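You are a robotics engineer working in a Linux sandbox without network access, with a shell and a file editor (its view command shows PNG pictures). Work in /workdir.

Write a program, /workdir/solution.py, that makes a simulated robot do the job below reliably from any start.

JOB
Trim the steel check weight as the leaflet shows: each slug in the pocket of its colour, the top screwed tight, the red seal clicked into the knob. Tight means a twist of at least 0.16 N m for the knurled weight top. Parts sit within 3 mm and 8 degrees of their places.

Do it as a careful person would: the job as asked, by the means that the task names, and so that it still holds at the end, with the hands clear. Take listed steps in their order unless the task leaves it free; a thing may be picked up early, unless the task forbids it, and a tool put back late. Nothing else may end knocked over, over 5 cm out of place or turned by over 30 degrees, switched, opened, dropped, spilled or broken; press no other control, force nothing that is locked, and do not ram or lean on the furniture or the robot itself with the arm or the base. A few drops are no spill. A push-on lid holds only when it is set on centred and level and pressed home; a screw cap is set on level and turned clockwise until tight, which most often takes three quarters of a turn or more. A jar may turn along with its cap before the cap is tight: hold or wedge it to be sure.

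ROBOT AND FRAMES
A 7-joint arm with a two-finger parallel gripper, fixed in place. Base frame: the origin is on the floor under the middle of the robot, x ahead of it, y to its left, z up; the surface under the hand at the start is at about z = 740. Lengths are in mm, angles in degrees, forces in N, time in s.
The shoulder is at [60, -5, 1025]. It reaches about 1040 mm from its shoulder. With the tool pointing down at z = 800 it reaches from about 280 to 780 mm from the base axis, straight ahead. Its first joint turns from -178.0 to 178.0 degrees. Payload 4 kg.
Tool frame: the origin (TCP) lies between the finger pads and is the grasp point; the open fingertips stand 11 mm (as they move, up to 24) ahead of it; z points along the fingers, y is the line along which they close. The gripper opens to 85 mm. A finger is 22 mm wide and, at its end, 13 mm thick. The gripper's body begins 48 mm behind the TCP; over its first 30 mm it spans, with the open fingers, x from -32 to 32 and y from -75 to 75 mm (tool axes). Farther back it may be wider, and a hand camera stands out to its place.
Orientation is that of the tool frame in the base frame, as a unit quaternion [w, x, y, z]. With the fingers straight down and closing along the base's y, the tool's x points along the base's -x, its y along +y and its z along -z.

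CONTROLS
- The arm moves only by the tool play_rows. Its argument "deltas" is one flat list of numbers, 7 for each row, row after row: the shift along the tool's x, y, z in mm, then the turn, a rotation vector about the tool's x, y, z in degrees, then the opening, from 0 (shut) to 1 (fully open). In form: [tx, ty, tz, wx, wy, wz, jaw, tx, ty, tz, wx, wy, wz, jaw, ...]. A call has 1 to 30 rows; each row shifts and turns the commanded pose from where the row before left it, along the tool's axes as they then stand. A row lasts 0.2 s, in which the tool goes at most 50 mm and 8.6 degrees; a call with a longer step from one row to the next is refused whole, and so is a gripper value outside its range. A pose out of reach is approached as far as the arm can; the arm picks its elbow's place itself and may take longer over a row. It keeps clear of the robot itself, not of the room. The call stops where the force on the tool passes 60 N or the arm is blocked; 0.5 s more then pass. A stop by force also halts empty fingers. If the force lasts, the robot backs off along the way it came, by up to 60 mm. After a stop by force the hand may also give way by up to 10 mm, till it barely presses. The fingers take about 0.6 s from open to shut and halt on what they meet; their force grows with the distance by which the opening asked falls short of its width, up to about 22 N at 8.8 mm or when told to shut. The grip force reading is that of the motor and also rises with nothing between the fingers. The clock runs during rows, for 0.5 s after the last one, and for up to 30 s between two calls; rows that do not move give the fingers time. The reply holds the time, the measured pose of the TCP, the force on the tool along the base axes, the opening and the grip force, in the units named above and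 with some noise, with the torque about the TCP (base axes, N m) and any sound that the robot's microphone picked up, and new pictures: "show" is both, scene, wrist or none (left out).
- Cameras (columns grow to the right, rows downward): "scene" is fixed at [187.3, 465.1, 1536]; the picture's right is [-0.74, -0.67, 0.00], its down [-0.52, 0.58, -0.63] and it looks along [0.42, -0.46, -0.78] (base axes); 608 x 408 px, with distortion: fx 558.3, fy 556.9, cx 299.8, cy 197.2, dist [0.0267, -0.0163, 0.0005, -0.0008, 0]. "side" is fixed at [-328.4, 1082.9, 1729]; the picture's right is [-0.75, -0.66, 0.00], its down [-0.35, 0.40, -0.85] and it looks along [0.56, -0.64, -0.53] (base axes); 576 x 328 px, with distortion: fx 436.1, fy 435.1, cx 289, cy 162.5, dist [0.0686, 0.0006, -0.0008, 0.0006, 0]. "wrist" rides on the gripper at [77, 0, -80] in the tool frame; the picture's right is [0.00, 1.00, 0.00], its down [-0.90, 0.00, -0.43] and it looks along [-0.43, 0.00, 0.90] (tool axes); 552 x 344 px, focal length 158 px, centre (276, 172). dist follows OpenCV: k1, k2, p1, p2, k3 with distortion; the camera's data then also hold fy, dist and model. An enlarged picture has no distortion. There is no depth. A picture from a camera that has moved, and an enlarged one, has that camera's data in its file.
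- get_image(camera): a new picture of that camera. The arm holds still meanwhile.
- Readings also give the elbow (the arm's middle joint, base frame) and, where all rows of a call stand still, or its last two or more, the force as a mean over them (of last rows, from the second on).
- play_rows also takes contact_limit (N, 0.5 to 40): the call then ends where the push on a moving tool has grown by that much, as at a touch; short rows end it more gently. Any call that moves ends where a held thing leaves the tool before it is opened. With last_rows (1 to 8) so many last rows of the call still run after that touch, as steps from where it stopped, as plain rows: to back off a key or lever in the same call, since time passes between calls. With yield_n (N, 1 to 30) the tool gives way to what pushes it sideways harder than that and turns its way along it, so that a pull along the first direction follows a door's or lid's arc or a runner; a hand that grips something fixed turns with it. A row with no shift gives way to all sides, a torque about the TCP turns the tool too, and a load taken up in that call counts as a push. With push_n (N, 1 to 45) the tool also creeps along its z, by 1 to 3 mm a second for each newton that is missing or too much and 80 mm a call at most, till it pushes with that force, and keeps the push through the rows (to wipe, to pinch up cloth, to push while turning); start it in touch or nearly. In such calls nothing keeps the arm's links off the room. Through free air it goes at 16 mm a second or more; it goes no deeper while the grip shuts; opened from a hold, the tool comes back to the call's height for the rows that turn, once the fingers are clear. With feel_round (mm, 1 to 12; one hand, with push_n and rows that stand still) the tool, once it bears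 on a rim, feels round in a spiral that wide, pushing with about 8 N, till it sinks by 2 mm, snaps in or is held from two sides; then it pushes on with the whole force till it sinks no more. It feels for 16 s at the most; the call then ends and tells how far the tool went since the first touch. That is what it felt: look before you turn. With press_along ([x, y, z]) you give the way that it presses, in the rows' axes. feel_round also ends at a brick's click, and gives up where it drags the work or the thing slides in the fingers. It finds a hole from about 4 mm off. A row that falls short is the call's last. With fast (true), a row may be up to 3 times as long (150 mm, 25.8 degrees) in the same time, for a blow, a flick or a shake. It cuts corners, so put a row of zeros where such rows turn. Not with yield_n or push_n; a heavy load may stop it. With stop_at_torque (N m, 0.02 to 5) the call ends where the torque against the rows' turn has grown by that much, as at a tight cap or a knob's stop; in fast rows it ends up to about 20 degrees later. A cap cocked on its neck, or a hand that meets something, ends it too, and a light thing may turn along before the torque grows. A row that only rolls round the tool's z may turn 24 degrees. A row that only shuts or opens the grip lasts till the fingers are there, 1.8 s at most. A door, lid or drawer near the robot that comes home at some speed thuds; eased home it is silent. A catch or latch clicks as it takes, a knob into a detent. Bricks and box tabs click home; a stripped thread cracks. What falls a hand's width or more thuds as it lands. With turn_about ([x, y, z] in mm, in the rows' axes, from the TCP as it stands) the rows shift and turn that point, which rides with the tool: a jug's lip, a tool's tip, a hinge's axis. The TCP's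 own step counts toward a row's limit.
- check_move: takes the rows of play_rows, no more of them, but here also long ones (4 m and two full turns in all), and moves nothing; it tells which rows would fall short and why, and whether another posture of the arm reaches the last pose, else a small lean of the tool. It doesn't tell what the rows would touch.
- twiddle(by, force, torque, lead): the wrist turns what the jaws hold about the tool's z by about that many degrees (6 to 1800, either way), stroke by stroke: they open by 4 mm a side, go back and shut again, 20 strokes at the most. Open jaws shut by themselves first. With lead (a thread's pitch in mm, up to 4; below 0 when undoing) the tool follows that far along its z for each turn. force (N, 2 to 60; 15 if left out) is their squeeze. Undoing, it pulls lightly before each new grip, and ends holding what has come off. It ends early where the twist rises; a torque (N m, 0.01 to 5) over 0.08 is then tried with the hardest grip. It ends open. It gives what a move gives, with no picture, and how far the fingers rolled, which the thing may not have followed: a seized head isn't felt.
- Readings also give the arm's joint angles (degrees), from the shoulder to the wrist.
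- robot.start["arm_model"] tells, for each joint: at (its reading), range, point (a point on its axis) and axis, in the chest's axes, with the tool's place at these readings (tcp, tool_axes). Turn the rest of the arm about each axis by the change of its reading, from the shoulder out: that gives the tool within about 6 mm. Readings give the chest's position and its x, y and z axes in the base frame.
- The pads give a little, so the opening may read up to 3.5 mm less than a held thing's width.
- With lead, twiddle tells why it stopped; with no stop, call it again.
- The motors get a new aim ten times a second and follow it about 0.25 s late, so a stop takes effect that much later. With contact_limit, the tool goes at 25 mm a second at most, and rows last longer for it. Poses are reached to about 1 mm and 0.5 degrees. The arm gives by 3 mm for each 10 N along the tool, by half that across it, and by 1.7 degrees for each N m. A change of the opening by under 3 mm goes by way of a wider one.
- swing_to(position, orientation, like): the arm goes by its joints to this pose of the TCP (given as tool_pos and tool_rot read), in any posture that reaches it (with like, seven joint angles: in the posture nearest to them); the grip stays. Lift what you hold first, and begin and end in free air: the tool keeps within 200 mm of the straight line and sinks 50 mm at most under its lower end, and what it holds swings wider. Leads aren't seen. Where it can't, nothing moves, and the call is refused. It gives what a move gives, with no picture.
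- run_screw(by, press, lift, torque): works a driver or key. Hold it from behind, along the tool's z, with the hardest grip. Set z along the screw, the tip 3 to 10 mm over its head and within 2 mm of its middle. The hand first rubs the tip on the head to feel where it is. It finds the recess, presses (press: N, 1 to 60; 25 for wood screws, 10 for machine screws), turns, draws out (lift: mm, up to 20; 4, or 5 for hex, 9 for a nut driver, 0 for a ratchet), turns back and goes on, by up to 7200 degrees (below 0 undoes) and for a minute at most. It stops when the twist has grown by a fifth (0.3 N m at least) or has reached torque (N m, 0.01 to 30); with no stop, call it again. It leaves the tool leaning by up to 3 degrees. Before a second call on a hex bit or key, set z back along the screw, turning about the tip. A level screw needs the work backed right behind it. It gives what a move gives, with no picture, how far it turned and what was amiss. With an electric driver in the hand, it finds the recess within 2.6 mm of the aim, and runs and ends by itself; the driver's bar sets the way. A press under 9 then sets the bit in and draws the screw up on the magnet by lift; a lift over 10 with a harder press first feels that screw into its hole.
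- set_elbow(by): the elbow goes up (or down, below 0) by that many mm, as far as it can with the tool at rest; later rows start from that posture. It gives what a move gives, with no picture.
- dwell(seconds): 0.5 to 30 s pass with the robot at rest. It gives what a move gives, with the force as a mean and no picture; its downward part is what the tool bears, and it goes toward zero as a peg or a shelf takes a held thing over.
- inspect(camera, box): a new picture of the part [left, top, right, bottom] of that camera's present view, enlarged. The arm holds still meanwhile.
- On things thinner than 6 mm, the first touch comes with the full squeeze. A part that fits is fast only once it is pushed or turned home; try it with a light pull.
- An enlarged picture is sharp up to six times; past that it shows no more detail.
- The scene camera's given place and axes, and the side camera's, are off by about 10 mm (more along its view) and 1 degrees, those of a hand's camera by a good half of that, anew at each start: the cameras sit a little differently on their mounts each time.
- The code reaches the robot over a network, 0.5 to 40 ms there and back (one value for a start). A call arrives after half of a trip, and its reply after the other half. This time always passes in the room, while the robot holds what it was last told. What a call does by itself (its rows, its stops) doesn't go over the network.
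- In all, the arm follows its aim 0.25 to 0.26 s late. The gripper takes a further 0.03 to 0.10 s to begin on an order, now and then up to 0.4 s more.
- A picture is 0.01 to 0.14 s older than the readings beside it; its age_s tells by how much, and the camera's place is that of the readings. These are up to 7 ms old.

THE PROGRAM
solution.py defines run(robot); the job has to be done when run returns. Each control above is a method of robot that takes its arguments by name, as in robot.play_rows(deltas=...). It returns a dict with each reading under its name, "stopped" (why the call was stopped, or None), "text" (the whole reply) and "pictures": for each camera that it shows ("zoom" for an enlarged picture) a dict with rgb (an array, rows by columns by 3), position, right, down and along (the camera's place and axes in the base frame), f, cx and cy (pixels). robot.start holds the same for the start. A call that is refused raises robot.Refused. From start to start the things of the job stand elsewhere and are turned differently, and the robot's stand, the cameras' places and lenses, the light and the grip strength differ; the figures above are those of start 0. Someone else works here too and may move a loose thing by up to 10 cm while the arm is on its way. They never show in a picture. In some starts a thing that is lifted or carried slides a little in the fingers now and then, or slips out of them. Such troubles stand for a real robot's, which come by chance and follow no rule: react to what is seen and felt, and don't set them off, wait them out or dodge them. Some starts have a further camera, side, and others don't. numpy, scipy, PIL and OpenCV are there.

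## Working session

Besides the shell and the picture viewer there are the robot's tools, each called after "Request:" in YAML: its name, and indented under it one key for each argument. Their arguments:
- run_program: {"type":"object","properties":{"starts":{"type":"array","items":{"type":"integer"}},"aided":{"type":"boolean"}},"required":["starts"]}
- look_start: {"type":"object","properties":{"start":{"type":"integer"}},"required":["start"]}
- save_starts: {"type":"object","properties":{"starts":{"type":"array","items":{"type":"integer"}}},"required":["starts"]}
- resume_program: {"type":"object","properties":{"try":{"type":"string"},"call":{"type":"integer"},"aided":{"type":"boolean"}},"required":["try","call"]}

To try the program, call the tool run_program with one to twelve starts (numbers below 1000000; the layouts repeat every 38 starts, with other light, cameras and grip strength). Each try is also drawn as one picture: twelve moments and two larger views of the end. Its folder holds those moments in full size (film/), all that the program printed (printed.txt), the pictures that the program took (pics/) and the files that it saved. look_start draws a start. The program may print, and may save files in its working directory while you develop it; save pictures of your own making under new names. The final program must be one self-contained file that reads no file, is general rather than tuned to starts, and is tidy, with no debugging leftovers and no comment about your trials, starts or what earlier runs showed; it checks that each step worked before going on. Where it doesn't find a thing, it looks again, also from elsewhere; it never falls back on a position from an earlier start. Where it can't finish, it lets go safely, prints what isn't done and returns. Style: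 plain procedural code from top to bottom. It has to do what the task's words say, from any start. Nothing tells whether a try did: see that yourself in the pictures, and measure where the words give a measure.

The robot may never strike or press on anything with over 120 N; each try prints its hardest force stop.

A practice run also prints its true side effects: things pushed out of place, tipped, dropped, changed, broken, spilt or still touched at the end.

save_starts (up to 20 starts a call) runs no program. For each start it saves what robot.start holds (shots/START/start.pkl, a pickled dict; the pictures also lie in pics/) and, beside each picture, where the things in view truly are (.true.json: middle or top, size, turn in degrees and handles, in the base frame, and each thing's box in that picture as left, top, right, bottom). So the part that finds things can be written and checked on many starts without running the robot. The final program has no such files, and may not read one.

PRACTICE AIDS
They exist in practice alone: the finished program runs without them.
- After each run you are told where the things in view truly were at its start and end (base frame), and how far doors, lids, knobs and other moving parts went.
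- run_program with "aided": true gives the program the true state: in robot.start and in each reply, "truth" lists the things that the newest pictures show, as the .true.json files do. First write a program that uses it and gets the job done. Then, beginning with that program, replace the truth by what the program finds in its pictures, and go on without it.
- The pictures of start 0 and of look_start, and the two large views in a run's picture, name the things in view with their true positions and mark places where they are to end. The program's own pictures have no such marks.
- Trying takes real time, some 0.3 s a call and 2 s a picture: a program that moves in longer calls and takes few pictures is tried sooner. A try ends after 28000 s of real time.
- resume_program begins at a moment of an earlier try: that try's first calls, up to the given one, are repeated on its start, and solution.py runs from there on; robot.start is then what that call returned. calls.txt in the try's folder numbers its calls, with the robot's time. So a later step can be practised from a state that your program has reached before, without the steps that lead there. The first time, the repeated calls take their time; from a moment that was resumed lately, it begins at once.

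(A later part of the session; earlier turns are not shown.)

```bash
cd /workdir; cat > summ.py <<'E'
import json,pickle,glob,numpy as np
for i in range(38):
    s=pickle.load(open(f'shots/{i}/start.pkl','rb'))
    th={}
    for f in glob.glob(f'shots/{i}/pics/*.true.json'):
        for t in json.load(open(f))['things']: th.setdefault(t['name'],t)
    print(i,s['tool_pos'],s['tool_rot'],list(s['pictures']),s['chest position'],'f',s['pictures']['wrist']['f'],s['joint angles'])
    for n in sorted(th): t=th[n]; print('     ',n,t['centre'],t['size'],t['yaw'],t['tilt'],t['foot_top_z'])
E
python3 summ.py
```

```text
0 [447.7, -104.8, 1105.1] [0.0, 0.0, 1.0, 0.0] ['scene', 'wrist', 'side'] [0.2, -0.2, 1024.7] f 157.7 [-2.2, 12.0, 16.9, 82.4, -3.5, 86.1, -161.0]
      blue tipped slug [606.0, 30.0, 754.0] [13.0, 13.0, 28.0] 55.0 0 [740.0, 768.0]
      check weight body [585.0, 140.0, 788.0] [90.0, 90.0, 96.0] -90.0 0 [740.0, 836.0]
      green tipped slug [699.0, 99.0, 754.0] [16.0, 16.0, 28.0] -95.0 0 [740.0, 768.0]
      knurled weight top [559.0, -54.0, 768.0] [72.0, 72.0, 56.0] -49.0 0 [740.0, 796.0]
      red seal [461.0, 236.0, 748.0] [16.0, 16.0, 17.0] 119.0 0 [740.0, 757.0]
      red tipped slug [510.0, 212.0, 754.0] [19.0, 19.0, 28.0] 158.0 0 [740.0, 768.0]
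      yellow tipped slug [663.0, 187.0, 754.0] [11.0, 11.0, 28.0] 7.0 0 [740.0, 768.0]
1 [390.4, 281.7, 1016.6] [0.0, 0.0, 1.0, 0.0] ['scene', 'wrist', 'side'] [0.1, -0.1, 1024.9] f 157.7 [32.1, 19.3, -11.3, 89.0, 3.9, 72.1, 136.0]
      blue tipped slug [669.0, 212.0, 754.0] [13.0, 13.0, 28.0] -142.0 0 [740.0, 768.0]
      check weight body [585.0, 140.0, 788.0] [90.0, 90.0, 96.0] -90.0 0 [740.0, 836.0]
      green tipped slug [538.0, 211.0, 754.0] [16.0, 16.0, 28.0] 73.0 0 [740.0, 768.0]
      knurled weight top [638.0, -15.0, 768.0] [72.0, 72.0, 56.0] -105.0 0 [740.0, 796.0]
      pan carrier [525.0, 505.0, 748.0] [110.0, 110.0, 16.0] -85.0 0 [740.0, 756.0]
      red seal [481.0, 25.0, 748.0] [16.0, 16.0, 17.0] 70.0 0 [740.0, 757.0]
      red tipped slug [489.0, 151.0, 754.0] [19.0, 19.0, 28.0] -69.0 0 [740.0, 768.0]
      slug holder [595.0, 290.0, 747.0] [48.0, 224.0, 15.0] -90.0 0 [740.0, 755.0]
      yellow tipped slug [459.0, 214.0, 754.0] [11.0, 11.0, 28.0] 75.0 0 [740.0, 768.0]
2 [424.8, 317.2, 1094.8] [0.0, 0.0, 1.0, 0.001] ['scene', 'wrist', 'side'] [-0.1, -0.0, 1024.7] f 157.7 [38.5, 23.8, -3.9, 67.3, 1.6, 88.8, 137.9]
      blue tipped slug [736.0, 273.0, 754.0] [13.0, 13.0, 28.0] -131.0 0 [740.0, 768.0]
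      check weight body [685.0, 190.0, 788.0] [90.0, 90.0, 96.0] -90.0 0 [740.0, 836.0]
      green tipped slug [547.0, 301.0, 754.0] [16.0, 16.0, 28.0] -58.0 0 [740.0, 768.0]
      knurled weight top [736.0, -21.0, 768.0] [72.0, 72.0, 56.0] 55.0 0 [740.0, 796.0]
      red seal [770.0, 412.0, 748.0] [16.0, 16.0, 17.0] 70.0 0 [740.0, 757.0]
      red tipped slug [596.0, 137.0, 754.0] [19.0, 19.0, 28.0] 78.0 0 [740.0, 768.0]
      slug holder [695.0, 340.0, 747.0] [48.0, 224.0, 15.0] -90.0 0 [740.0, 755.0]
      yellow tipped slug [608.0, 372.0, 754.0] [11.0, 11.0, 28.0] -1.0 0 [740.0, 768.0]
3 [326.2, 323.9, 1054.4] [0.0, 0.0, 1.0, 0.0] ['scene', 'wrist', 'side'] [-0.1, 0.0, 1024.8] f 157.7 [50.6, 15.4, 0.3, 86.8, -0.1, 77.8, 129.7]
      blue tipped slug [867.0, 288.0, 754.0] [13.0, 13.0, 28.0] -78.0 0 [740.0, 768.0]
      green tipped slug [552.0, 68.0, 754.0] [16.0, 16.0, 28.0] 150.0 0 [740.0, 768.0]
      knurled weight top [675.0, -50.0, 768.0] [72.0, 72.0, 56.0] -50.0 0 [740.0, 796.0]
      pan carrier [575.0, 455.0, 748.0] [110.0, 110.0, 16.0] -85.0 0 [740.0, 756.0]
      red seal [766.0, 70.0, 748.0] [16.0, 16.0, 17.0] -46.0 0 [740.0, 757.0]
      red tipped slug [724.0, 43.0, 754.0] [19.0, 19.0, 28.0] 155.0 0 [740.0, 768.0]
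      yellow tipped slug [690.0, 172.0, 754.0] [11.0, 11.0, 28.0] -66.0 0 [740.0, 768.0]
4 [447.5, 105.4, 1107.2] [0.0, 0.0, 1.0, 0.0] ['scene', 'wrist', 'side'] [-0.0, -0.1, 1024.7] f 157.7 [-30.1, 25.4, -71.3, 80.0, 24.0, 91.2, 141.2]
      blue tipped slug [617.0, 245.0, 754.0] [13.0, 13.0, 28.0] -47.0 0 [740.0, 768.0]
      check weight body [585.0, 140.0, 788.0] [90.0, 90.0, 96.0] -90.0 0 [740.0, 836.0]
      green tipped slug [671.0, 226.0, 754.0] [16.0, 16.0, 28.0] -34.0 0 [740.0, 768.0]
      knurled weight top [479.0, 174.0, 768.0] [72.0, 72.0, 56.0] -175.0 0 [740.0, 796.0]
      red seal [575.0, 62.0, 748.0] [16.0, 16.0, 17.0] 79.0 0 [740.0, 757.0]
      red tipped slug [647.0, 369.0, 754.0] [19.0, 19.0, 28.0] 74.0 0 [740.0, 768.0]
      slug holder [595.0, 290.0, 747.0] [48.0, 224.0, 15.0] -90.0 0 [740.0, 755.0]
      yellow tipped slug [497.0, 110.0, 754.0] [11.0, 11.0, 28.0] 111.0 0 [740.0, 768.0]
5 [415.4, 197.5, 1114.0] [0.0, 0.0, 1.0, 0.0] ['scene', 'wrist', 'side'] [-0.0, 0.0, 1024.8] f 157.7 [7.0, 14.9, -29.7, 78.7, 7.3, 88.3, 143.9]
      blue tipped slug [592.0, 393.0, 754.0] [13.0, 13.0, 28.0] 61.0 0 [740.0, 768.0]
      check weight body [410.0, 435.0, 788.0] [90.0, 90.0, 96.0] 0.0 0 [740.0, 836.0]
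      green tipped slug [317.0, 384.0, 754.0] [16.0, 16.0, 28.0] -144.0 0 [740.0, 768.0]
      knurled weight top [590.0, 473.0, 768.0] [72.0, 72.0, 56.0] 174.0 0 [740.0, 796.0]
      red seal [320.0, 466.0, 748.0] [16.0, 16.0, 17.0] -17.0 0 [740.0, 757.0]
      red tipped slug [433.0, 529.0, 754.0] [19.0, 19.0, 28.0] 105.0 0 [740.0, 768.0]
      yellow tipped slug [470.0, 569.0, 754.0] [11.0, 11.0, 28.0] 50.0 0 [740.0, 768.0]
6 [477.9, 259.0, 1028.1] [0.0, 0.0, 1.0, 0.0] ['scene', 'wrist', 'side'] [-0.2, 0.1, 1024.8] f 157.7 [16.7, 28.2, -24.8, 75.4, 11.6, 78.8, 138.8]
      blue tipped slug [564.0, 178.0, 754.0] [13.0, 13.0, 28.0] 67.0 0 [740.0, 768.0]
      check weight body [585.0, 90.0, 788.0] [90.0, 90.0, 96.0] -90.0 0 [740.0, 836.0]
      green tipped slug [512.0, 351.0, 754.0] [16.0, 16.0, 28.0] -63.0 0 [740.0, 768.0]
      knurled weight top [564.0, -28.0, 768.0] [72.0, 72.0, 56.0] 117.0 0 [740.0, 796.0]
      pan carrier [525.0, 455.0, 748.0] [110.0, 110.0, 16.0] -85.0 0 [740.0, 756.0]
      red seal [655.0, 81.0, 748.0] [16.0, 16.0, 17.0] -77.0 0 [740.0, 757.0]
      red tipped slug [460.0, 117.0, 754.0] [19.0, 19.0, 28.0] 161.0 0 [740.0, 768.0]
      round pan [690.0, 445.0, 753.0] [132.0, 129.0, 26.0] 0.0 0 [740.0, 766.0]
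      slug holder [595.0, 240.0, 747.0] [48.0, 224.0, 15.0] -90.0 0 [740.0, 755.0]
      yellow tipped slug [640.0, 177.0, 754.0] [11.0, 11.0, 28.0] 34.0 0 [740.0, 768.0]
7 [472.6, 279.5, 1044.0] [0.0, 0.0, 1.0, 0.0] ['scene', 'wrist', 'side'] [-0.1, -0.1, 1024.7] f 157.7 [25.3, 27.4, -14.7, 71.9, 6.7, 81.5, 140.6]
      blue tipped slug [560.0, 314.0, 754.0] [13.0, 13.0, 28.0] -67.0 0 [740.0, 768.0]
      check weight body [527.0, 159.0, 788.0] [90.0, 90.0, 96.0] -45.0 0 [740.0, 836.0]
      check weight leaflet [724.0, 365.0, 873.0] [420.0, 193.0, 265.0] -46.0 0 [740.0, 1005.0]
      green tipped slug [653.0, 241.0, 754.0] [16.0, 16.0, 28.0] -169.0 0 [740.0, 768.0]
      knurled weight top [649.0, -29.0, 768.0] [72.0, 72.0, 56.0] -31.0 0 [740.0, 796.0]
      pan carrier [226.0, 375.0, 748.0] [110.0, 110.0, 16.0] -40.0 0 [740.0, 756.0]
      red seal [510.0, 397.0, 748.0] [16.0, 16.0, 17.0] 81.0 0 [740.0, 757.0]
      red tipped slug [463.0, 199.0, 754.0] [19.0, 19.0, 28.0] 165.0 0 [740.0, 768.0]
      round pan [350.0, 484.0, 753.0] [132.0, 129.0, 26.0] 45.0 0 [740.0, 766.0]
      slug holder [428.0, 272.0, 747.0] [48.0, 224.0, 15.0] -45.0 0 [740.0, 755.0]
      yellow tipped slug [642.0, 114.0, 754.0] [11.0, 11.0, 28.0] -8.0 0 [740.0, 768.0]
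8 [450.5, -91.6, 1070.4] [0.0, 0.0, 1.0, 0.0] ['scene', 'wrist', 'side'] [0.3, -0.0, 1024.8] f 157.7 [1.7, 12.6, 19.3, 88.1, -4.2, 80.0, -162.1]
      blue tipped slug [517.0, 280.0, 754.0] [13.0, 13.0, 28.0] -135.0 0 [740.0, 768.0]
      check weight body [585.0, 190.0, 788.0] [90.0, 90.0, 96.0] -90.0 0 [740.0, 836.0]
      green tipped slug [697.0, 139.0, 754.0] [16.0, 16.0, 28.0] 10.0 0 [740.0, 768.0]
      knurled weight top [564.0, -10.0, 768.0] [72.0, 72.0, 56.0] 52.0 0 [740.0, 796.0]
      red seal [576.0, 98.0, 748.0] [16.0, 16.0, 17.0] -24.0 0 [740.0, 757.0]
      red tipped slug [463.0, 212.0, 754.0] [19.0, 19.0, 28.0] -140.0 0 [740.0, 768.0]
      yellow tipped slug [713.0, 293.0, 754.0] [11.0, 11.0, 28.0] 60.0 0 [740.0, 768.0]
9 [518.9, 60.9, 1021.7] [0.0, 0.0, 1.0, 0.0] ['scene', 'wrist', 'side'] [0.1, 0.0, 1024.8] f 157.7 [-25.8, 32.4, -56.2, 81.7, 26.9, 79.9, 149.2]
      blue tipped slug [698.0, -104.0, 754.0] [13.0, 13.0, 28.0] 118.0 0 [740.0, 768.0]
      check weight body [513.0, -314.0, 788.0] [90.0, 90.0, 96.0] -135.0 0 [740.0, 836.0]
      green tipped slug [591.0, -355.0, 754.0] [16.0, 16.0, 28.0] -13.0 0 [740.0, 768.0]
      knurled weight top [425.0, -414.0, 768.0] [72.0, 72.0, 56.0] -103.0 0 [740.0, 796.0]
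      pan carrier [728.0, -14.0, 748.0] [110.0, 110.0, 16.0] -130.0 0 [740.0, 756.0]
      red seal [526.0, -197.0, 748.0] [16.0, 16.0, 17.0] -161.0 0 [740.0, 757.0]
      red tipped slug [361.0, -267.0, 754.0] [19.0, 19.0, 28.0] 134.0 0 [740.0, 768.0]
      slug holder [626.0, -215.0, 747.0] [48.0, 224.0, 15.0] -135.0 0 [740.0, 755.0]
      yellow tipped slug [378.0, -325.0, 754.0] [11.0, 11.0, 28.0] 104.0 0 [740.0, 768.0]
10 [441.3, -129.4, 1085.8] [0.0, 0.0, 1.0, 0.0] ['scene', 'wrist', 'side'] [0.1, 0.2, 1024.7] f 157.7 [-0.2, 12.6, 24.2, 85.6, -5.2, 82.9, -155.5]
      blue tipped slug [635.0, 394.0, 754.0] [13.0, 13.0, 28.0] 36.0 0 [740.0, 768.0]
      check weight body [585.0, 140.0, 788.0] [90.0, 90.0, 96.0] -90.0 0 [740.0, 836.0]
      green tipped slug [474.0, 173.0, 754.0] [16.0, 16.0, 28.0] -121.0 0 [740.0, 768.0]
      knurled weight top [514.0, -34.0, 768.0] [72.0, 72.0, 56.0] -2.0 0 [740.0, 796.0]
      red seal [459.0, 234.0, 748.0] [16.0, 16.0, 17.0] -65.0 0 [740.0, 757.0]
      red tipped slug [688.0, 162.0, 754.0] [19.0, 19.0, 28.0] -162.0 0 [740.0, 768.0]
      yellow tipped slug [500.0, 400.0, 754.0] [11.0, 11.0, 28.0] 110.0 0 [740.0, 768.0]
11 [226.1, 300.8, 1102.5] [0.0, 0.0, 1.0, 0.0] ['scene', 'wrist', 'side'] [0.0, -0.0, 1025.0] f 157.7 [60.4, 4.2, -0.5, 91.7, 0.0, 84.1, 119.1]
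      blue tipped slug [661.0, 137.0, 754.0] [13.0, 13.0, 28.0] -55.0 0 [740.0, 768.0]
      green tipped slug [527.0, 356.0, 754.0] [16.0, 16.0, 28.0] 90.0 0 [740.0, 768.0]
      knurled weight top [520.0, -122.0, 768.0] [72.0, 72.0, 56.0] -149.0 0 [740.0, 796.0]
      red seal [650.0, 188.0, 748.0] [16.0, 16.0, 17.0] -142.0 0 [740.0, 757.0]
      red tipped slug [472.0, 397.0, 754.0] [19.0, 19.0, 28.0] -73.0 0 [740.0, 768.0]
      yellow tipped slug [536.0, 10.0, 754.0] [11.0, 11.0, 28.0] -144.0 0 [740.0, 768.0]
12 [458.2, 292.5, 1048.8] [0.001, 0.0, 1.0, 0.001] ['scene', 'wrist', 'side'] [0.0, -0.0, 1024.8] f 157.7 [30.2, 26.2, -9.9, 72.3, 4.4, 81.7, 140.3]
      blue tipped slug [478.0, 207.0, 754.0] [13.0, 13.0, 28.0] 78.0 0 [740.0, 768.0]
      check weight body [585.0, 190.0, 788.0] [90.0, 90.0, 96.0] -90.0 0 [740.0, 836.0]
      green tipped slug [676.0, 283.0, 754.0] [16.0, 16.0, 28.0] 127.0 0 [740.0, 768.0]
      knurled weight top [673.0, -41.0, 768.0] [72.0, 72.0, 56.0] 179.0 0 [740.0, 796.0]
      pan carrier [525.0, 555.0, 748.0] [110.0, 110.0, 16.0] -85.0 0 [740.0, 756.0]
      red seal [598.0, 37.0, 748.0] [16.0, 16.0, 17.0] -150.0 0 [740.0, 757.0]
      red tipped slug [500.0, 274.0, 754.0] [19.0, 19.0, 28.0] -159.0 0 [740.0, 768.0]
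      slug holder [595.0, 340.0, 747.0] [48.0, 224.0, 15.0] -90.0 0 [740.0, 755.0]
      yellow tipped slug [706.0, 249.0, 754.0] [11.0, 11.0, 28.0] 123.0 0 [740.0, 768.0]
13 [456.3, -56.0, 1031.2] [0.0, 0.0, 1.0, 0.0] ['scene', 'wrist', 'side'] [-0.1, -0.2, 1024.8] f 157.7 [119.1, -46.3, 81.1, 95.0, 45.6, 92.9, 141.1]
      blue tipped slug [542.0, 209.0, 754.0] [13.0, 13.0, 28.0] -20.0 0 [740.0, 768.0]
      check weight body [635.0, 140.0, 788.0] [90.0, 90.0, 96.0] -90.0 0 [740.0, 836.0]
      green tipped slug [746.0, 230.0, 754.0] [16.0, 16.0, 28.0] -122.0 0 [740.0, 768.0]
      knurled weight top [623.0, -50.0, 768.0] [72.0, 72.0, 56.0] -163.0 0 [740.0, 796.0]
      red seal [500.0, 407.0, 748.0] [16.0, 16.0, 17.0] 152.0 0 [740.0, 757.0]
      red tipped slug [493.0, 201.0, 754.0] [19.0, 19.0, 28.0] 175.0 0 [740.0, 768.0]
      yellow tipped slug [504.0, 154.0, 754.0] [11.0, 11.0, 28.0] 53.0 0 [740.0, 768.0]
14 [337.8, 311.8, 1061.4] [0.0, 0.0, 1.0, 0.0] ['scene', 'wrist', 'side'] [0.0, 0.1, 1024.8] f 157.7 [49.1, 15.0, 1.3, 86.0, -0.3, 79.0, 132.2]
      blue tipped slug [568.0, 332.0, 754.0] [13.0, 13.0, 28.0] -58.0 0 [740.0, 768.0]
      green tipped slug [645.0, -70.0, 754.0] [16.0, 16.0, 28.0] -52.0 0 [740.0, 768.0]
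      knurled weight top [526.0, 131.0, 768.0] [72.0, 72.0, 56.0] -154.0 0 [740.0, 796.0]
      pan carrier [575.0, 455.0, 748.0] [110.0, 110.0, 16.0] -85.0 0 [740.0, 756.0]
      red seal [669.0, -20.0, 748.0] [16.0, 16.0, 17.0] -153.0 0 [740.0, 757.0]
      red tipped slug [718.0, -7.0, 754.0] [19.0, 19.0, 28.0] -178.0 0 [740.0, 768.0]
      slug holder [645.0, 240.0, 747.0] [48.0, 224.0, 15.0] -90.0 0 [740.0, 755.0]
      yellow tipped slug [668.0, 336.0, 754.0] [11.0, 11.0, 28.0] 14.0 0 [740.0, 768.0]
15 [-62.1, -442.2, 1063.1] [0.0, 0.0, 1.0, 0.0] ['scene', 'wrist', 'side'] [0.0, -0.3, 1024.8] f 157.7 [-91.8, 20.9, 20.8, 78.4, -7.3, 82.0, -67.7]
      blue tipped slug [204.0, -360.0, 754.0] [13.0, 13.0, 28.0] 95.0 0 [740.0, 768.0]
      check weight body [159.0, -597.0, 788.0] [90.0, 90.0, 96.0] -135.0 0 [740.0, 836.0]
      green tipped slug [64.0, -697.0, 754.0] [16.0, 16.0, 28.0] 141.0 0 [740.0, 768.0]
      knurled weight top [88.0, -501.0, 768.0] [72.0, 72.0, 56.0] 17.0 0 [740.0, 796.0]
      red seal [246.0, -572.0, 748.0] [16.0, 16.0, 17.0] 115.0 0 [740.0, 757.0]
      red tipped slug [255.0, -646.0, 754.0] [19.0, 19.0, 28.0] -81.0 0 [740.0, 768.0]
      yellow tipped slug [61.0, -604.0, 754.0] [11.0, 11.0, 28.0] 87.0 0 [740.0, 768.0]
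16 [178.6, 331.1, 1121.1] [0.0, 0.0, 1.0, 0.0] ['scene', 'wrist', 'side'] [-0.0, 0.2, 1025.0] f 157.7 [70.2, 5.1, 0.1, 87.3, 0.0, 87.6, 109.9]
      blue tipped slug [286.0, 513.0, 754.0] [13.0, 13.0, 28.0] -102.0 0 [740.0, 768.0]
      check weight body [315.0, 583.0, 788.0] [90.0, 90.0, 96.0] -45.0 0 [740.0, 836.0]
      green tipped slug [255.0, 645.0, 754.0] [16.0, 16.0, 28.0] -46.0 0 [740.0, 768.0]
      knurled weight top [433.0, 543.0, 768.0] [72.0, 72.0, 56.0] -151.0 0 [740.0, 796.0]
      red seal [225.0, 531.0, 748.0] [16.0, 16.0, 17.0] -91.0 0 [740.0, 757.0]
      red tipped slug [170.0, 571.0, 754.0] [19.0, 19.0, 28.0] 174.0 0 [740.0, 768.0]
      yellow tipped slug [323.0, 737.0, 754.0] [11.0, 11.0, 28.0] 147.0 0 [740.0, 768.0]
17 [79.3, 367.6, 1118.1] [0.0, 0.0, 1.0, 0.0] ['scene', 'wrist', 'side'] [-0.1, -0.1, 1024.7] f 157.7 [85.5, 7.5, -1.6, 85.2, 0.2, 87.4, 92.9]
      blue tipped slug [395.0, 177.0, 754.0] [13.0, 13.0, 28.0] -138.0 0 [740.0, 768.0]
      green tipped slug [375.0, 556.0, 754.0] [16.0, 16.0, 28.0] -21.0 0 [740.0, 768.0]
      knurled weight top [597.0, 238.0, 768.0] [72.0, 72.0, 56.0] 49.0 0 [740.0, 796.0]
      pan carrier [156.0, 516.0, 748.0] [110.0, 110.0, 16.0] -40.0 0 [740.0, 756.0]
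      red seal [504.0, 436.0, 748.0] [16.0, 16.0, 17.0] -134.0 0 [740.0, 757.0]
      red tipped slug [364.0, 334.0, 754.0] [19.0, 19.0, 28.0] -71.0 0 [740.0, 768.0]
      yellow tipped slug [309.0, 478.0, 754.0] [11.0, 11.0, 28.0] -66.0 0 [740.0, 768.0]
18 [261.6, 378.2, 1052.6] [0.0, 0.0, 1.0, 0.0] ['scene', 'wrist', 'side'] [0.0, 0.1, 1024.7] f 157.7 [59.9, 16.8, -2.6, 85.3, 0.8, 77.9, 117.5]
      blue tipped slug [741.0, 247.0, 754.0] [13.0, 13.0, 28.0] -2.0 0 [740.0, 768.0]
      green tipped slug [600.0, 278.0, 754.0] [16.0, 16.0, 28.0] -149.0 0 [740.0, 768.0]
< truncated lines 163-165 >
...tipped slug [755.0, 146.0, 754.0] [19.0, 19.0, 28.0] -123.0 0 [740.0, 768.0]
      yellow tipped slug [658.0, 93.0, 754.0] [11.0, 11.0, 28.0] -110.0 0 [740.0, 768.0]
19 [384.9, 263.1, 1079.6] [0.0, 0.0, 1.0, 0.0] ['scene', 'wrist', 'side'] [0.1, 0.0, 1024.8] f 157.7 [27.9, 15.5, -14.8, 82.7, 3.9, 82.3, 137.3]
      blue tipped slug [201.0, 399.0, 754.0] [13.0, 13.0, 28.0] 94.0 0 [740.0, 768.0]
      check weight body [210.0, 535.0, 788.0] [90.0, 90.0, 96.0] 0.0 0 [740.0, 836.0]
      green tipped slug [325.0, 574.0, 754.0] [16.0, 16.0, 28.0] -179.0 0 [740.0, 768.0]
      knurled weight top [320.0, 494.0, 768.0] [72.0, 72.0, 56.0] -174.0 0 [740.0, 796.0]
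      red seal [142.0, 443.0, 748.0] [16.0, 16.0, 17.0] 55.0 0 [740.0, 757.0]
      red tipped slug [213.0, 621.0, 754.0] [19.0, 19.0, 28.0] 177.0 0 [740.0, 768.0]
      yellow tipped slug [-48.0, 590.0, 754.0] [11.0, 11.0, 28.0] -99.0 0 [740.0, 768.0]
20 [448.1, -102.7, 1100.5] [0.0, 0.0, 1.0, 0.0] ['scene', 'wrist', 'side'] [0.1, -0.1, 1024.7] f 157.7 [-1.8, 12.0, 17.1, 83.1, -3.5, 85.3, -161.2]
      blue tipped slug [433.0, 80.0, 754.0] [13.0, 13.0, 28.0] -10.0 0 [740.0, 768.0]
      check weight body [535.0, 190.0, 788.0] [90.0, 90.0, 96.0] -90.0 0 [740.0, 836.0]
      green tipped slug [544.0, 274.0, 754.0] [16.0, 16.0, 28.0] 4.0 0 [740.0, 768.0]
      knurled weight top [636.0, 42.0, 768.0] [72.0, 72.0, 56.0] -152.0 0 [740.0, 796.0]
      red seal [486.0, 441.0, 748.0] [16.0, 16.0, 17.0] 67.0 0 [740.0, 757.0]
      red tipped slug [448.0, 118.0, 754.0] [19.0, 19.0, 28.0] 111.0 0 [740.0, 768.0]
      yellow tipped slug [685.0, 402.0, 754.0] [11.0, 11.0, 28.0] -84.0 0 [740.0, 768.0]
21 [482.2, 250.4, 1046.9] [0.0, 0.0, 1.0, 0.0] ['scene', 'wrist', 'side'] [-0.1, 0.1, 1024.8] f 157.7 [16.0, 27.5, -24.4, 72.9, 11.1, 81.9, 140.5]
      blue tipped slug [631.0, 291.0, 754.0] [13.0, 13.0, 28.0] -7.0 0 [740.0, 768.0]
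      check weight body [585.0, 90.0, 788.0] [90.0, 90.0, 96.0] -90.0 0 [740.0, 836.0]
      green tipped slug [720.0, 185.0, 754.0] [16.0, 16.0, 28.0] -71.0 0 [740.0, 768.0]
      knurled weight top [638.0, -122.0, 768.0] [72.0, 72.0, 56.0] 99.0 0 [740.0, 796.0]
      pan carrier [525.0, 455.0, 748.0] [110.0, 110.0, 16.0] -85.0 0 [740.0, 756.0]
      red seal [664.0, 39.0, 748.0] [16.0, 16.0, 17.0] 11.0 0 [740.0, 757.0]
      red tipped slug [545.0, 351.0, 754.0] [19.0, 19.0, 28.0] -107.0 0 [740.0, 768.0]
      round pan [690.0, 445.0, 753.0] [132.0, 129.0, 26.0] 0.0 0 [740.0, 766.0]
      slug holder [595.0, 240.0, 747.0] [48.0, 224.0, 15.0] -90.0 0 [740.0, 755.0]
      yellow tipped slug [627.0, 180.0, 754.0] [11.0, 11.0, 28.0] 152.0 0 [740.0, 768.0]
22 [486.6, 128.1, 1060.8] [0.001, 0.0, 1.0, 0.0] ['scene', 'wrist', 'side'] [0.2, 0.1, 1024.9] f 157.7 [-14.0, 25.5, -48.1, 79.8, 18.8, 82.9, 146.4]
      blue tipped slug [169.0, 692.0, 754.0] [13.0, 13.0, 28.0] -138.0 0 [740.0, 768.0]
      green tipped slug [265.0, 577.0, 754.0] [16.0, 16.0, 28.0] -117.0 0 [740.0, 768.0]
      knurled weight top [346.0, 385.0, 768.0] [72.0, 72.0, 56.0] 83.0 0 [740.0, 796.0]
      red plug [413.0, -110.0, 747.0] [16.0, 16.0, 50.0] 135.0 90 [737.0, 758.0]
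      red seal [196.0, 727.0, 748.0] [16.0, 16.0, 17.0] -153.0 0 [740.0, 757.0]
      red tipped slug [409.0, 560.0, 754.0] [19.0, 19.0, 28.0] 114.0 0 [740.0, 768.0]
      yellow tipped slug [337.0, 700.0, 754.0] [11.0, 11.0, 28.0] -103.0 0 [740.0, 768.0]
23 [449.2, -98.2, 1111.5] [0.0, 0.0, 1.0, 0.0] ['scene', 'wrist', 'side'] [-0.1, -0.0, 1024.7] f 157.7 [-0.9, 11.9, 17.4, 81.3, -3.6, 87.3, -161.9]
      blue tipped slug [446.0, 354.0, 754.0] [13.0, 13.0, 28.0] 106.0 0 [740.0, 768.0]
      check weight body [535.0, 140.0, 788.0] [90.0, 90.0, 96.0] -90.0 0 [740.0, 836.0]
      green tipped slug [552.0, 51.0, 754.0] [16.0, 16.0, 28.0] 177.0 0 [740.0, 768.0]
      knurled weight top [482.0, -49.0, 768.0] [72.0, 72.0, 56.0] 23.0 0 [740.0, 796.0]
      red seal [621.0, 370.0, 748.0] [16.0, 16.0, 17.0] -32.0 0 [740.0, 757.0]
      red tipped slug [484.0, 362.0, 754.0] [19.0, 19.0, 28.0] -78.0 0 [740.0, 768.0]
      yellow tipped slug [653.0, 106.0, 754.0] [11.0, 11.0, 28.0] -12.0 0 [740.0, 768.0]
24 [302.1, 346.3, 1042.8] [0.0, 0.0, 1.0, 0.0] ['scene', 'wrist', 'side'] [-0.0, 0.0, 1024.8] f 157.7 [54.2, 16.3, -0.9, 87.8, 0.3, 76.0, 124.9]
      blue tipped slug [397.0, 372.0, 754.0] [13.0, 13.0, 28.0] 17.0 0 [740.0, 768.0]
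      check weight body [535.0, 140.0, 788.0] [90.0, 90.0, 96.0] -90.0 0 [740.0, 836.0]
      green tipped slug [438.0, 97.0, 754.0] [16.0, 16.0, 28.0] 60.0 0 [740.0, 768.0]
      knurled weight top [497.0, 13.0, 768.0] [72.0, 72.0, 56.0] -154.0 0 [740.0, 796.0]
      pan carrier [475.0, 505.0, 748.0] [110.0, 110.0, 16.0] -85.0 0 [740.0, 756.0]
      red seal [510.0, -61.0, 748.0] [16.0, 16.0, 17.0] 105.0 0 [740.0, 757.0]
      red tipped slug [535.0, 225.0, 754.0] [19.0, 19.0, 28.0] -9.0 0 [740.0, 768.0]
      slug holder [545.0, 290.0, 747.0] [48.0, 224.0, 15.0] -90.0 0 [740.0, 755.0]
      yellow tipped slug [488.0, 244.0, 754.0] [11.0, 11.0, 28.0] -129.0 0 [740.0, 768.0]
25 [470.0, 61.1, 1040.6] [0.0, 0.0, 1.0, 0.0] ['scene', 'wrist', 'side'] [-0.1, -0.0, 1024.6] f 157.7 [-32.7, 26.5, -62.4, 88.2, 23.7, 79.7, 148.5]
      blue tipped slug [258.0, 433.0, 747.0] [13.0, 13.0, 28.0] -95.0 90 [738.0, 756.0]
      green tipped slug [282.0, 396.0, 754.0] [16.0, 16.0, 28.0] 9.0 0 [740.0, 768.0]
      knurled weight top [513.0, 397.0, 768.0] [72.0, 72.0, 56.0] -27.0 0 [740.0, 796.0]
      red seal [118.0, 595.0, 748.0] [16.0, 16.0, 17.0] 168.0 0 [740.0, 757.0]
      red tipped slug [339.0, 579.0, 754.0] [19.0, 19.0, 28.0] 83.0 0 [740.0, 768.0]
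      yellow tipped slug [496.0, 478.0, 754.0] [11.0, 11.0, 28.0] 27.0 0 [740.0, 768.0]
26 [445.8, -112.6, 1054.4] [0.0, 0.0, 1.0, 0.0] ['scene', 'wrist', 'side'] [-0.1, -0.0, 1024.9] f 157.7 [4.8, 13.5, 27.3, 90.6, -6.3, 77.4, -156.7]
      blue tipped slug [654.0, 133.0, 754.0] [13.0, 13.0, 28.0] -162.0 0 [740.0, 768.0]
      check weight body [585.0, 140.0, 788.0] [90.0, 90.0, 96.0] -90.0 0 [740.0, 836.0]
      green tipped slug [601.0, 19.0, 754.0] [16.0, 16.0, 28.0] 112.0 0 [740.0, 768.0]
      knurled weight top [592.0, -127.0, 768.0] [72.0, 72.0, 56.0] 163.0 0 [740.0, 796.0]
      red seal [690.0, 21.0, 748.0] [16.0, 16.0, 17.0] 91.0 0 [740.0, 757.0]
      red tipped slug [582.0, 233.0, 754.0] [19.0, 19.0, 28.0] 155.0 0 [740.0, 768.0]
      yellow tipped slug [471.0, 153.0, 754.0] [11.0, 11.0, 28.0] 107.0 0 [740.0, 768.0]
27 [476.7, -261.3, 1021.4] [0.0, 0.0, 1.0, 0.0] ['scene', 'wrist', 'side'] [-0.1, 0.1, 1024.6] f 157.7 [-13.7, 27.5, 30.2, 77.8, -13.7, 78.2, -136.1]
      blue tipped slug [510.0, 220.0, 754.0] [13.0, 13.0, 28.0] -85.0 0 [740.0, 768.0]
      green tipped slug [524.0, 350.0, 754.0] [16.0, 16.0, 28.0] 73.0 0 [740.0, 768.0]
      knurled weight top [555.0, -102.0, 768.0] [72.0, 72.0, 56.0] -1.0 0 [740.0, 796.0]
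      power bank [725.0, -200.0, 748.0] [68.0, 140.0, 16.0] -78.0 0 [740.0, 756.0]
      red plug [165.0, -370.0, 747.0] [16.0, 16.0, 50.0] 90.0 90 [737.0, 758.0]
      red seal [528.0, 30.0, 748.0] [16.0, 16.0, 17.0] 67.0 0 [740.0, 757.0]
      red tipped slug [661.0, 164.0, 754.0] [19.0, 19.0, 28.0] 36.0 0 [740.0, 768.0]
      yellow tipped slug [612.0, 184.0, 754.0] [11.0, 11.0, 28.0] 30.0 0 [740.0, 768.0]
28 [385.9, 249.7, 1126.1] [0.0, 0.0, 1.0, 0.0] ['scene', 'wrist', 'side'] [0.1, -0.2, 1024.8] f 157.7 [33.1, 13.4, -5.6, 76.4, 1.3, 90.2, 141.5]
      blue tipped slug [605.0, 426.0, 754.0] [13.0, 13.0, 28.0] 84.0 0 [740.0, 768.0]
      check weight body [635.0, 190.0, 788.0] [90.0, 90.0, 96.0] -90.0 0 [740.0, 836.0]
      green tipped slug [509.0, 268.0, 754.0] [16.0, 16.0, 28.0] 63.0 0 [740.0, 768.0]
      knurled weight top [520.0, 51.0, 768.0] [72.0, 72.0, 56.0] -26.0 0 [740.0, 796.0]
      red seal [620.0, 270.0, 748.0] [16.0, 16.0, 17.0] 170.0 0 [740.0, 757.0]
      red tipped slug [557.0, 131.0, 754.0] [19.0, 19.0, 28.0] 105.0 0 [740.0, 768.0]
      yellow tipped slug [749.0, 196.0, 754.0] [11.0, 11.0, 28.0] -156.0 0 [740.0, 768.0]
29 [-176.3, -332.2, 1100.9] [0.0, 0.0, 1.0, 0.0] ['scene', 'wrist', 'side'] [0.2, 0.0, 1024.8] f 157.7 [-125.3, 12.9, 0.3, 81.5, -0.1, 85.5, -54.4]
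      blue tipped slug [-86.0, -687.0, 754.0] [13.0, 13.0, 28.0] -138.0 0 [740.0, 768.0]
      green tipped slug [237.0, -554.0, 754.0] [16.0, 16.0, 28.0] 39.0 0 [740.0, 768.0]
      knurled weight top [0.0, -653.0, 768.0] [72.0, 72.0, 56.0] 174.0 0 [740.0, 796.0]
      red plug [-370.0, -315.0, 747.0] [16.0, 16.0, 50.0] 0.0 90 [737.0, 758.0]
      red seal [223.0, -707.0, 748.0] [16.0, 16.0, 17.0] -123.0 0 [740.0, 757.0]
      red tipped slug [143.0, -581.0, 754.0] [19.0, 19.0, 28.0] 114.0 0 [740.0, 768.0]
      yellow tipped slug [117.0, -826.0, 754.0] [11.0, 11.0, 28.0] 162.0 0 [740.0, 768.0]
30 [455.9, 60.7, 1108.5] [0.0, 0.0, 1.0, 0.0] ['scene', 'wrist', 'side'] [-0.0, 0.1, 1024.8] f 157.7 [-32.3, 20.6, -59.9, 80.2, 17.8, 89.2, 153.8]
      blue tipped slug [640.0, 228.0, 754.0] [13.0, 13.0, 28.0] 66.0 0 [740.0, 768.0]
      check weight body [735.0, 190.0, 788.0] [90.0, 90.0, 96.0] -90.0 0 [740.0, 836.0]
      green tipped slug [609.0, 160.0, 754.0] [16.0, 16.0, 28.0] -16.0 0 [740.0, 768.0]
      knurled weight top [762.0, 5.0, 768.0] [72.0, 72.0, 56.0] -145.0 0 [740.0, 796.0]
      red seal [686.0, 278.0, 748.0] [16.0, 16.0, 17.0] -139.0 0 [740.0, 757.0]
      red tipped slug [624.0, 110.0, 754.0] [19.0, 19.0, 28.0] 117.0 0 [740.0, 768.0]
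      yellow tipped slug [826.0, 139.0, 754.0] [11.0, 11.0, 28.0] -113.0 0 [740.0, 768.0]
31 [183.2, 328.6, 1094.9] [0.0, 0.0, 1.0, 0.0] ['scene', 'wrist', 'side'] [-0.0, 0.0, 1024.8] f 157.7 [69.1, 5.3, -0.1, 91.8, 0.0, 82.8, 110.7]
      blue tipped slug [270.0, 473.0, 754.0] [13.0, 13.0, 28.0] -117.0 0 [740.0, 768.0]
      check weight body [315.0, 583.0, 788.0] [90.0, 90.0, 96.0] -45.0 0 [740.0, 836.0]
      green tipped slug [313.0, 436.0, 754.0] [16.0, 16.0, 28.0] 78.0 0 [740.0, 768.0]
      knurled weight top [435.0, 507.0, 768.0] [72.0, 72.0, 56.0] 175.0 0 [740.0, 796.0]
      red seal [430.0, 640.0, 748.0] [16.0, 16.0, 17.0] -80.0 0 [740.0, 757.0]
      red tipped slug [185.0, 558.0, 754.0] [19.0, 19.0, 28.0] -88.0 0 [740.0, 768.0]
      yellow tipped slug [242.0, 822.0, 754.0] [11.0, 11.0, 28.0] 167.0 0 [740.0, 768.0]
32 [236.9, 372.9, 1024.2] [0.0, 0.0, 1.0, 0.0] ['scene', 'wrist', 'side'] [-0.0, -0.2, 1024.9] f 157.7 [62.8, 15.7, -2.2, 92.1, 0.6, 72.2, 115.0]
      blue tipped slug [737.0, 68.0, 754.0] [13.0, 13.0, 28.0] -180.0 0 [740.0, 768.0]
      green tipped slug [581.0, 150.0, 754.0] [16.0, 16.0, 28.0] 72.0 0 [740.0, 768.0]
      knurled weight top [592.0, 17.0, 768.0] [72.0, 72.0, 56.0] -18.0 0 [740.0, 796.0]
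      red seal [531.0, 139.0, 748.0] [16.0, 16.0, 17.0] 38.0 0 [740.0, 757.0]
      red tipped slug [699.0, 278.0, 754.0] [19.0, 19.0, 28.0] 9.0 0 [740.0, 768.0]
      yellow tipped slug [583.0, 94.0, 754.0] [11.0, 11.0, 28.0] -66.0 0 [740.0, 768.0]
33 [339.5, 375.7, 1031.8] [0.0, 0.0, 1.0, 0.0] ['scene', 'wrist', 'side'] [-0.0, -0.0, 1024.9] f 157.7 [49.6, 22.9, -5.5, 80.4, 2.2, 76.8, 124.9]
      blue tipped slug [283.0, 425.0, 754.0] [13.0, 13.0, 28.0] 29.0 0 [740.0, 768.0]
      check weight body [360.0, 485.0, 788.0] [90.0, 90.0, 96.0] 0.0 0 [740.0, 836.0]
      check weight leaflet [342.0, 775.0, 873.0] [420.0, 193.0, 265.0] 0.0 0 [740.0, 1005.0]
      green tipped slug [341.0, 573.0, 754.0] [16.0, 16.0, 28.0] 70.0 0 [740.0, 768.0]
      knurled weight top [531.0, 427.0, 768.0] [72.0, 72.0, 56.0] -83.0 0 [740.0, 796.0]
      red seal [279.0, 558.0, 748.0] [16.0, 16.0, 17.0] 25.0 0 [740.0, 757.0]
      red tipped slug [336.0, 389.0, 754.0] [19.0, 19.0, 28.0] -126.0 0 [740.0, 768.0]
      slug holder [210.0, 495.0, 747.0] [48.0, 224.0, 15.0] 0.0 0 [740.0, 755.0]
      yellow tipped slug [410.0, 401.0, 754.0] [11.0, 11.0, 28.0] -79.0 0 [740.0, 768.0]
34 [438.7, 136.9, 1052.3] [0.0, 0.0, 1.0, 0.0] ['scene', 'wrist', 'side'] [-0.1, 0.1, 1024.8] f 157.7 [-22.7, 23.9, -62.3, 88.6, 21.3, 80.5, 138.9]
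      blue tipped slug [560.0, 186.0, 754.0] [13.0, 13.0, 28.0] 5.0 0 [740.0, 768.0]
      check weight body [635.0, 90.0, 788.0] [90.0, 90.0, 96.0] -90.0 0 [740.0, 836.0]
      green tipped slug [761.0, 190.0, 754.0] [16.0, 16.0, 28.0] -96.0 0 [740.0, 768.0]
      knurled weight top [752.0, 74.0, 768.0] [72.0, 72.0, 56.0] -90.0 0 [740.0, 796.0]
      red seal [629.0, -36.0, 748.0] [16.0, 16.0, 17.0] -47.0 0 [740.0, 757.0]
      red tipped slug [530.0, 104.0, 754.0] [19.0, 19.0, 28.0] 130.0 0 [740.0, 768.0]
      slug holder [645.0, 240.0, 747.0] [48.0, 224.0, 15.0] -90.0 0 [740.0, 755.0]
      yellow tipped slug [544.0, -68.0, 754.0] [11.0, 11.0, 28.0] -153.0 0 [740.0, 768.0]
35 [445.6, -112.2, 1103.4] [0.0, 0.0, 1.0, 0.0] ['scene', 'wrist', 'side'] [0.0, 0.2, 1025.0] f 157.7 [-2.2, 12.1, 18.3, 82.7, -3.8, 85.9, -159.6]
      blue tipped slug [382.0, 208.0, 754.0] [13.0, 13.0, 28.0] -139.0 0 [740.0, 768.0]
      green tipped slug [598.0, 278.0, 754.0] [16.0, 16.0, 28.0] 155.0 0 [740.0, 768.0]
      knurled weight top [614.0, 148.0, 768.0] [72.0, 72.0, 56.0] 131.0 0 [740.0, 796.0]
      red seal [515.0, 348.0, 748.0] [16.0, 16.0, 17.0] 157.0 0 [740.0, 757.0]
      red tipped slug [323.0, 363.0, 754.0] [19.0, 19.0, 28.0] 120.0 0 [740.0, 768.0]
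      yellow tipped slug [410.0, 233.0, 754.0] [11.0, 11.0, 28.0] -45.0 0 [740.0, 768.0]
36 [123.6, -355.4, 1114.5] [0.0, 0.0, 1.0, 0.0] ['scene', 'wrist', 'side'] [-0.0, 0.2, 1024.8] f 157.7 [-80.0, 6.4, 0.0, 87.0, 0.0, 86.6, -100.0]
      blue tipped slug [448.0, -580.0, 754.0] [13.0, 13.0, 28.0] -84.0 0 [740.0, 768.0]
      check weight body [190.0, -635.0, 788.0] [90.0, 90.0, 96.0] 180.0 0 [740.0, 836.0]
      green tipped slug [277.0, -581.0, 754.0] [16.0, 16.0, 28.0] -117.0 0 [740.0, 768.0]
      knurled weight top [38.0, -672.0, 768.0] [72.0, 72.0, 56.0] 48.0 0 [740.0, 796.0]
      red seal [158.0, -742.0, 748.0] [16.0, 16.0, 17.0] -76.0 0 [740.0, 757.0]
      red tipped slug [109.0, -574.0, 754.0] [19.0, 19.0, 28.0] 64.0 0 [740.0, 768.0]
      yellow tipped slug [123.0, -507.0, 754.0] [11.0, 11.0, 28.0] -75.0 0 [740.0, 768.0]
37 [128.5, -353.8, 1093.0] [0.0, 0.0, 1.0, 0.0] ['scene', 'wrist', 'side'] [0.2, -0.1, 1024.9] f 157.7 [-78.6, 6.6, 0.7, 90.8, -0.1, 82.6, -100.6]
      blue tipped slug [436.0, -176.0, 754.0] [13.0, 13.0, 28.0] 97.0 0 [740.0, 768.0]
      green tipped slug [553.0, -342.0, 754.0] [16.0, 16.0, 28.0] -113.0 0 [740.0, 768.0]
      knurled weight top [431.0, -383.0, 768.0] [72.0, 72.0, 56.0] 133.0 0 [740.0, 796.0]
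      red plug [-145.0, -378.0, 747.0] [16.0, 16.0, 50.0] 45.0 90 [737.0, 758.0]
      red seal [479.0, -146.0, 748.0] [16.0, 16.0, 17.0] 14.0 0 [740.0, 757.0]
      red tipped slug [620.0, -312.0, 754.0] [19.0, 19.0, 28.0] -4.0 0 [740.0, 768.0]
      yellow tipped slug [386.0, -301.0, 754.0] [11.0, 11.0, 28.0] -12.0 0 [740.0, 768.0]
```

```bash
cd /workdir; mkdir -p v; cat > mont.py <<'E'
import sys,cv2,numpy as np
def mont(files,cols,out,scale=1.0,labels=None):
    ims=[cv2.imread(f) if isinstance(f,str) else f for f in files]
    ims=[cv2.resize(i,None,fx=scale,fy=scale,interpolation=cv2.INTER_AREA if scale<1 else cv2.INTER_CUBIC) for i in ims]
    h=max(i.shape[0] for i in ims); w=max(i.shape[1] for i in ims)
    rows=(len(ims)+cols-1)//cols
    M=np.zeros((rows*h,cols*w,3),np.uint8)
    for k,i in enumerate(ims):
        r,c=divmod(k,cols); M[r*h:r*h+i.shape[0],c*w:c*w+i.shape[1]]=i
        if labels: cv2.putText(M,str(labels[k]),(c*w+4,r*h+18),0,0.6,(0,255,255),2)
    cv2.imwrite(out,M)
if __name__=='__main__':
    mont(sys.argv[4:],int(sys.argv[2]),sys.argv[1],float(sys.argv[3]),[f.split('/')[-1][:-4] for f in sys.argv[4:]])
E
python3 -c "
from mont import *
for k,ids in enumerate([range(0,12),range(12,24),range(24,38)]):
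    mont([f'shots/{i}/pics/000_scene.png' for i in ids],4,f'v/sc{k}.png',0.8,list(ids))
"
```

```text
(no output)
```

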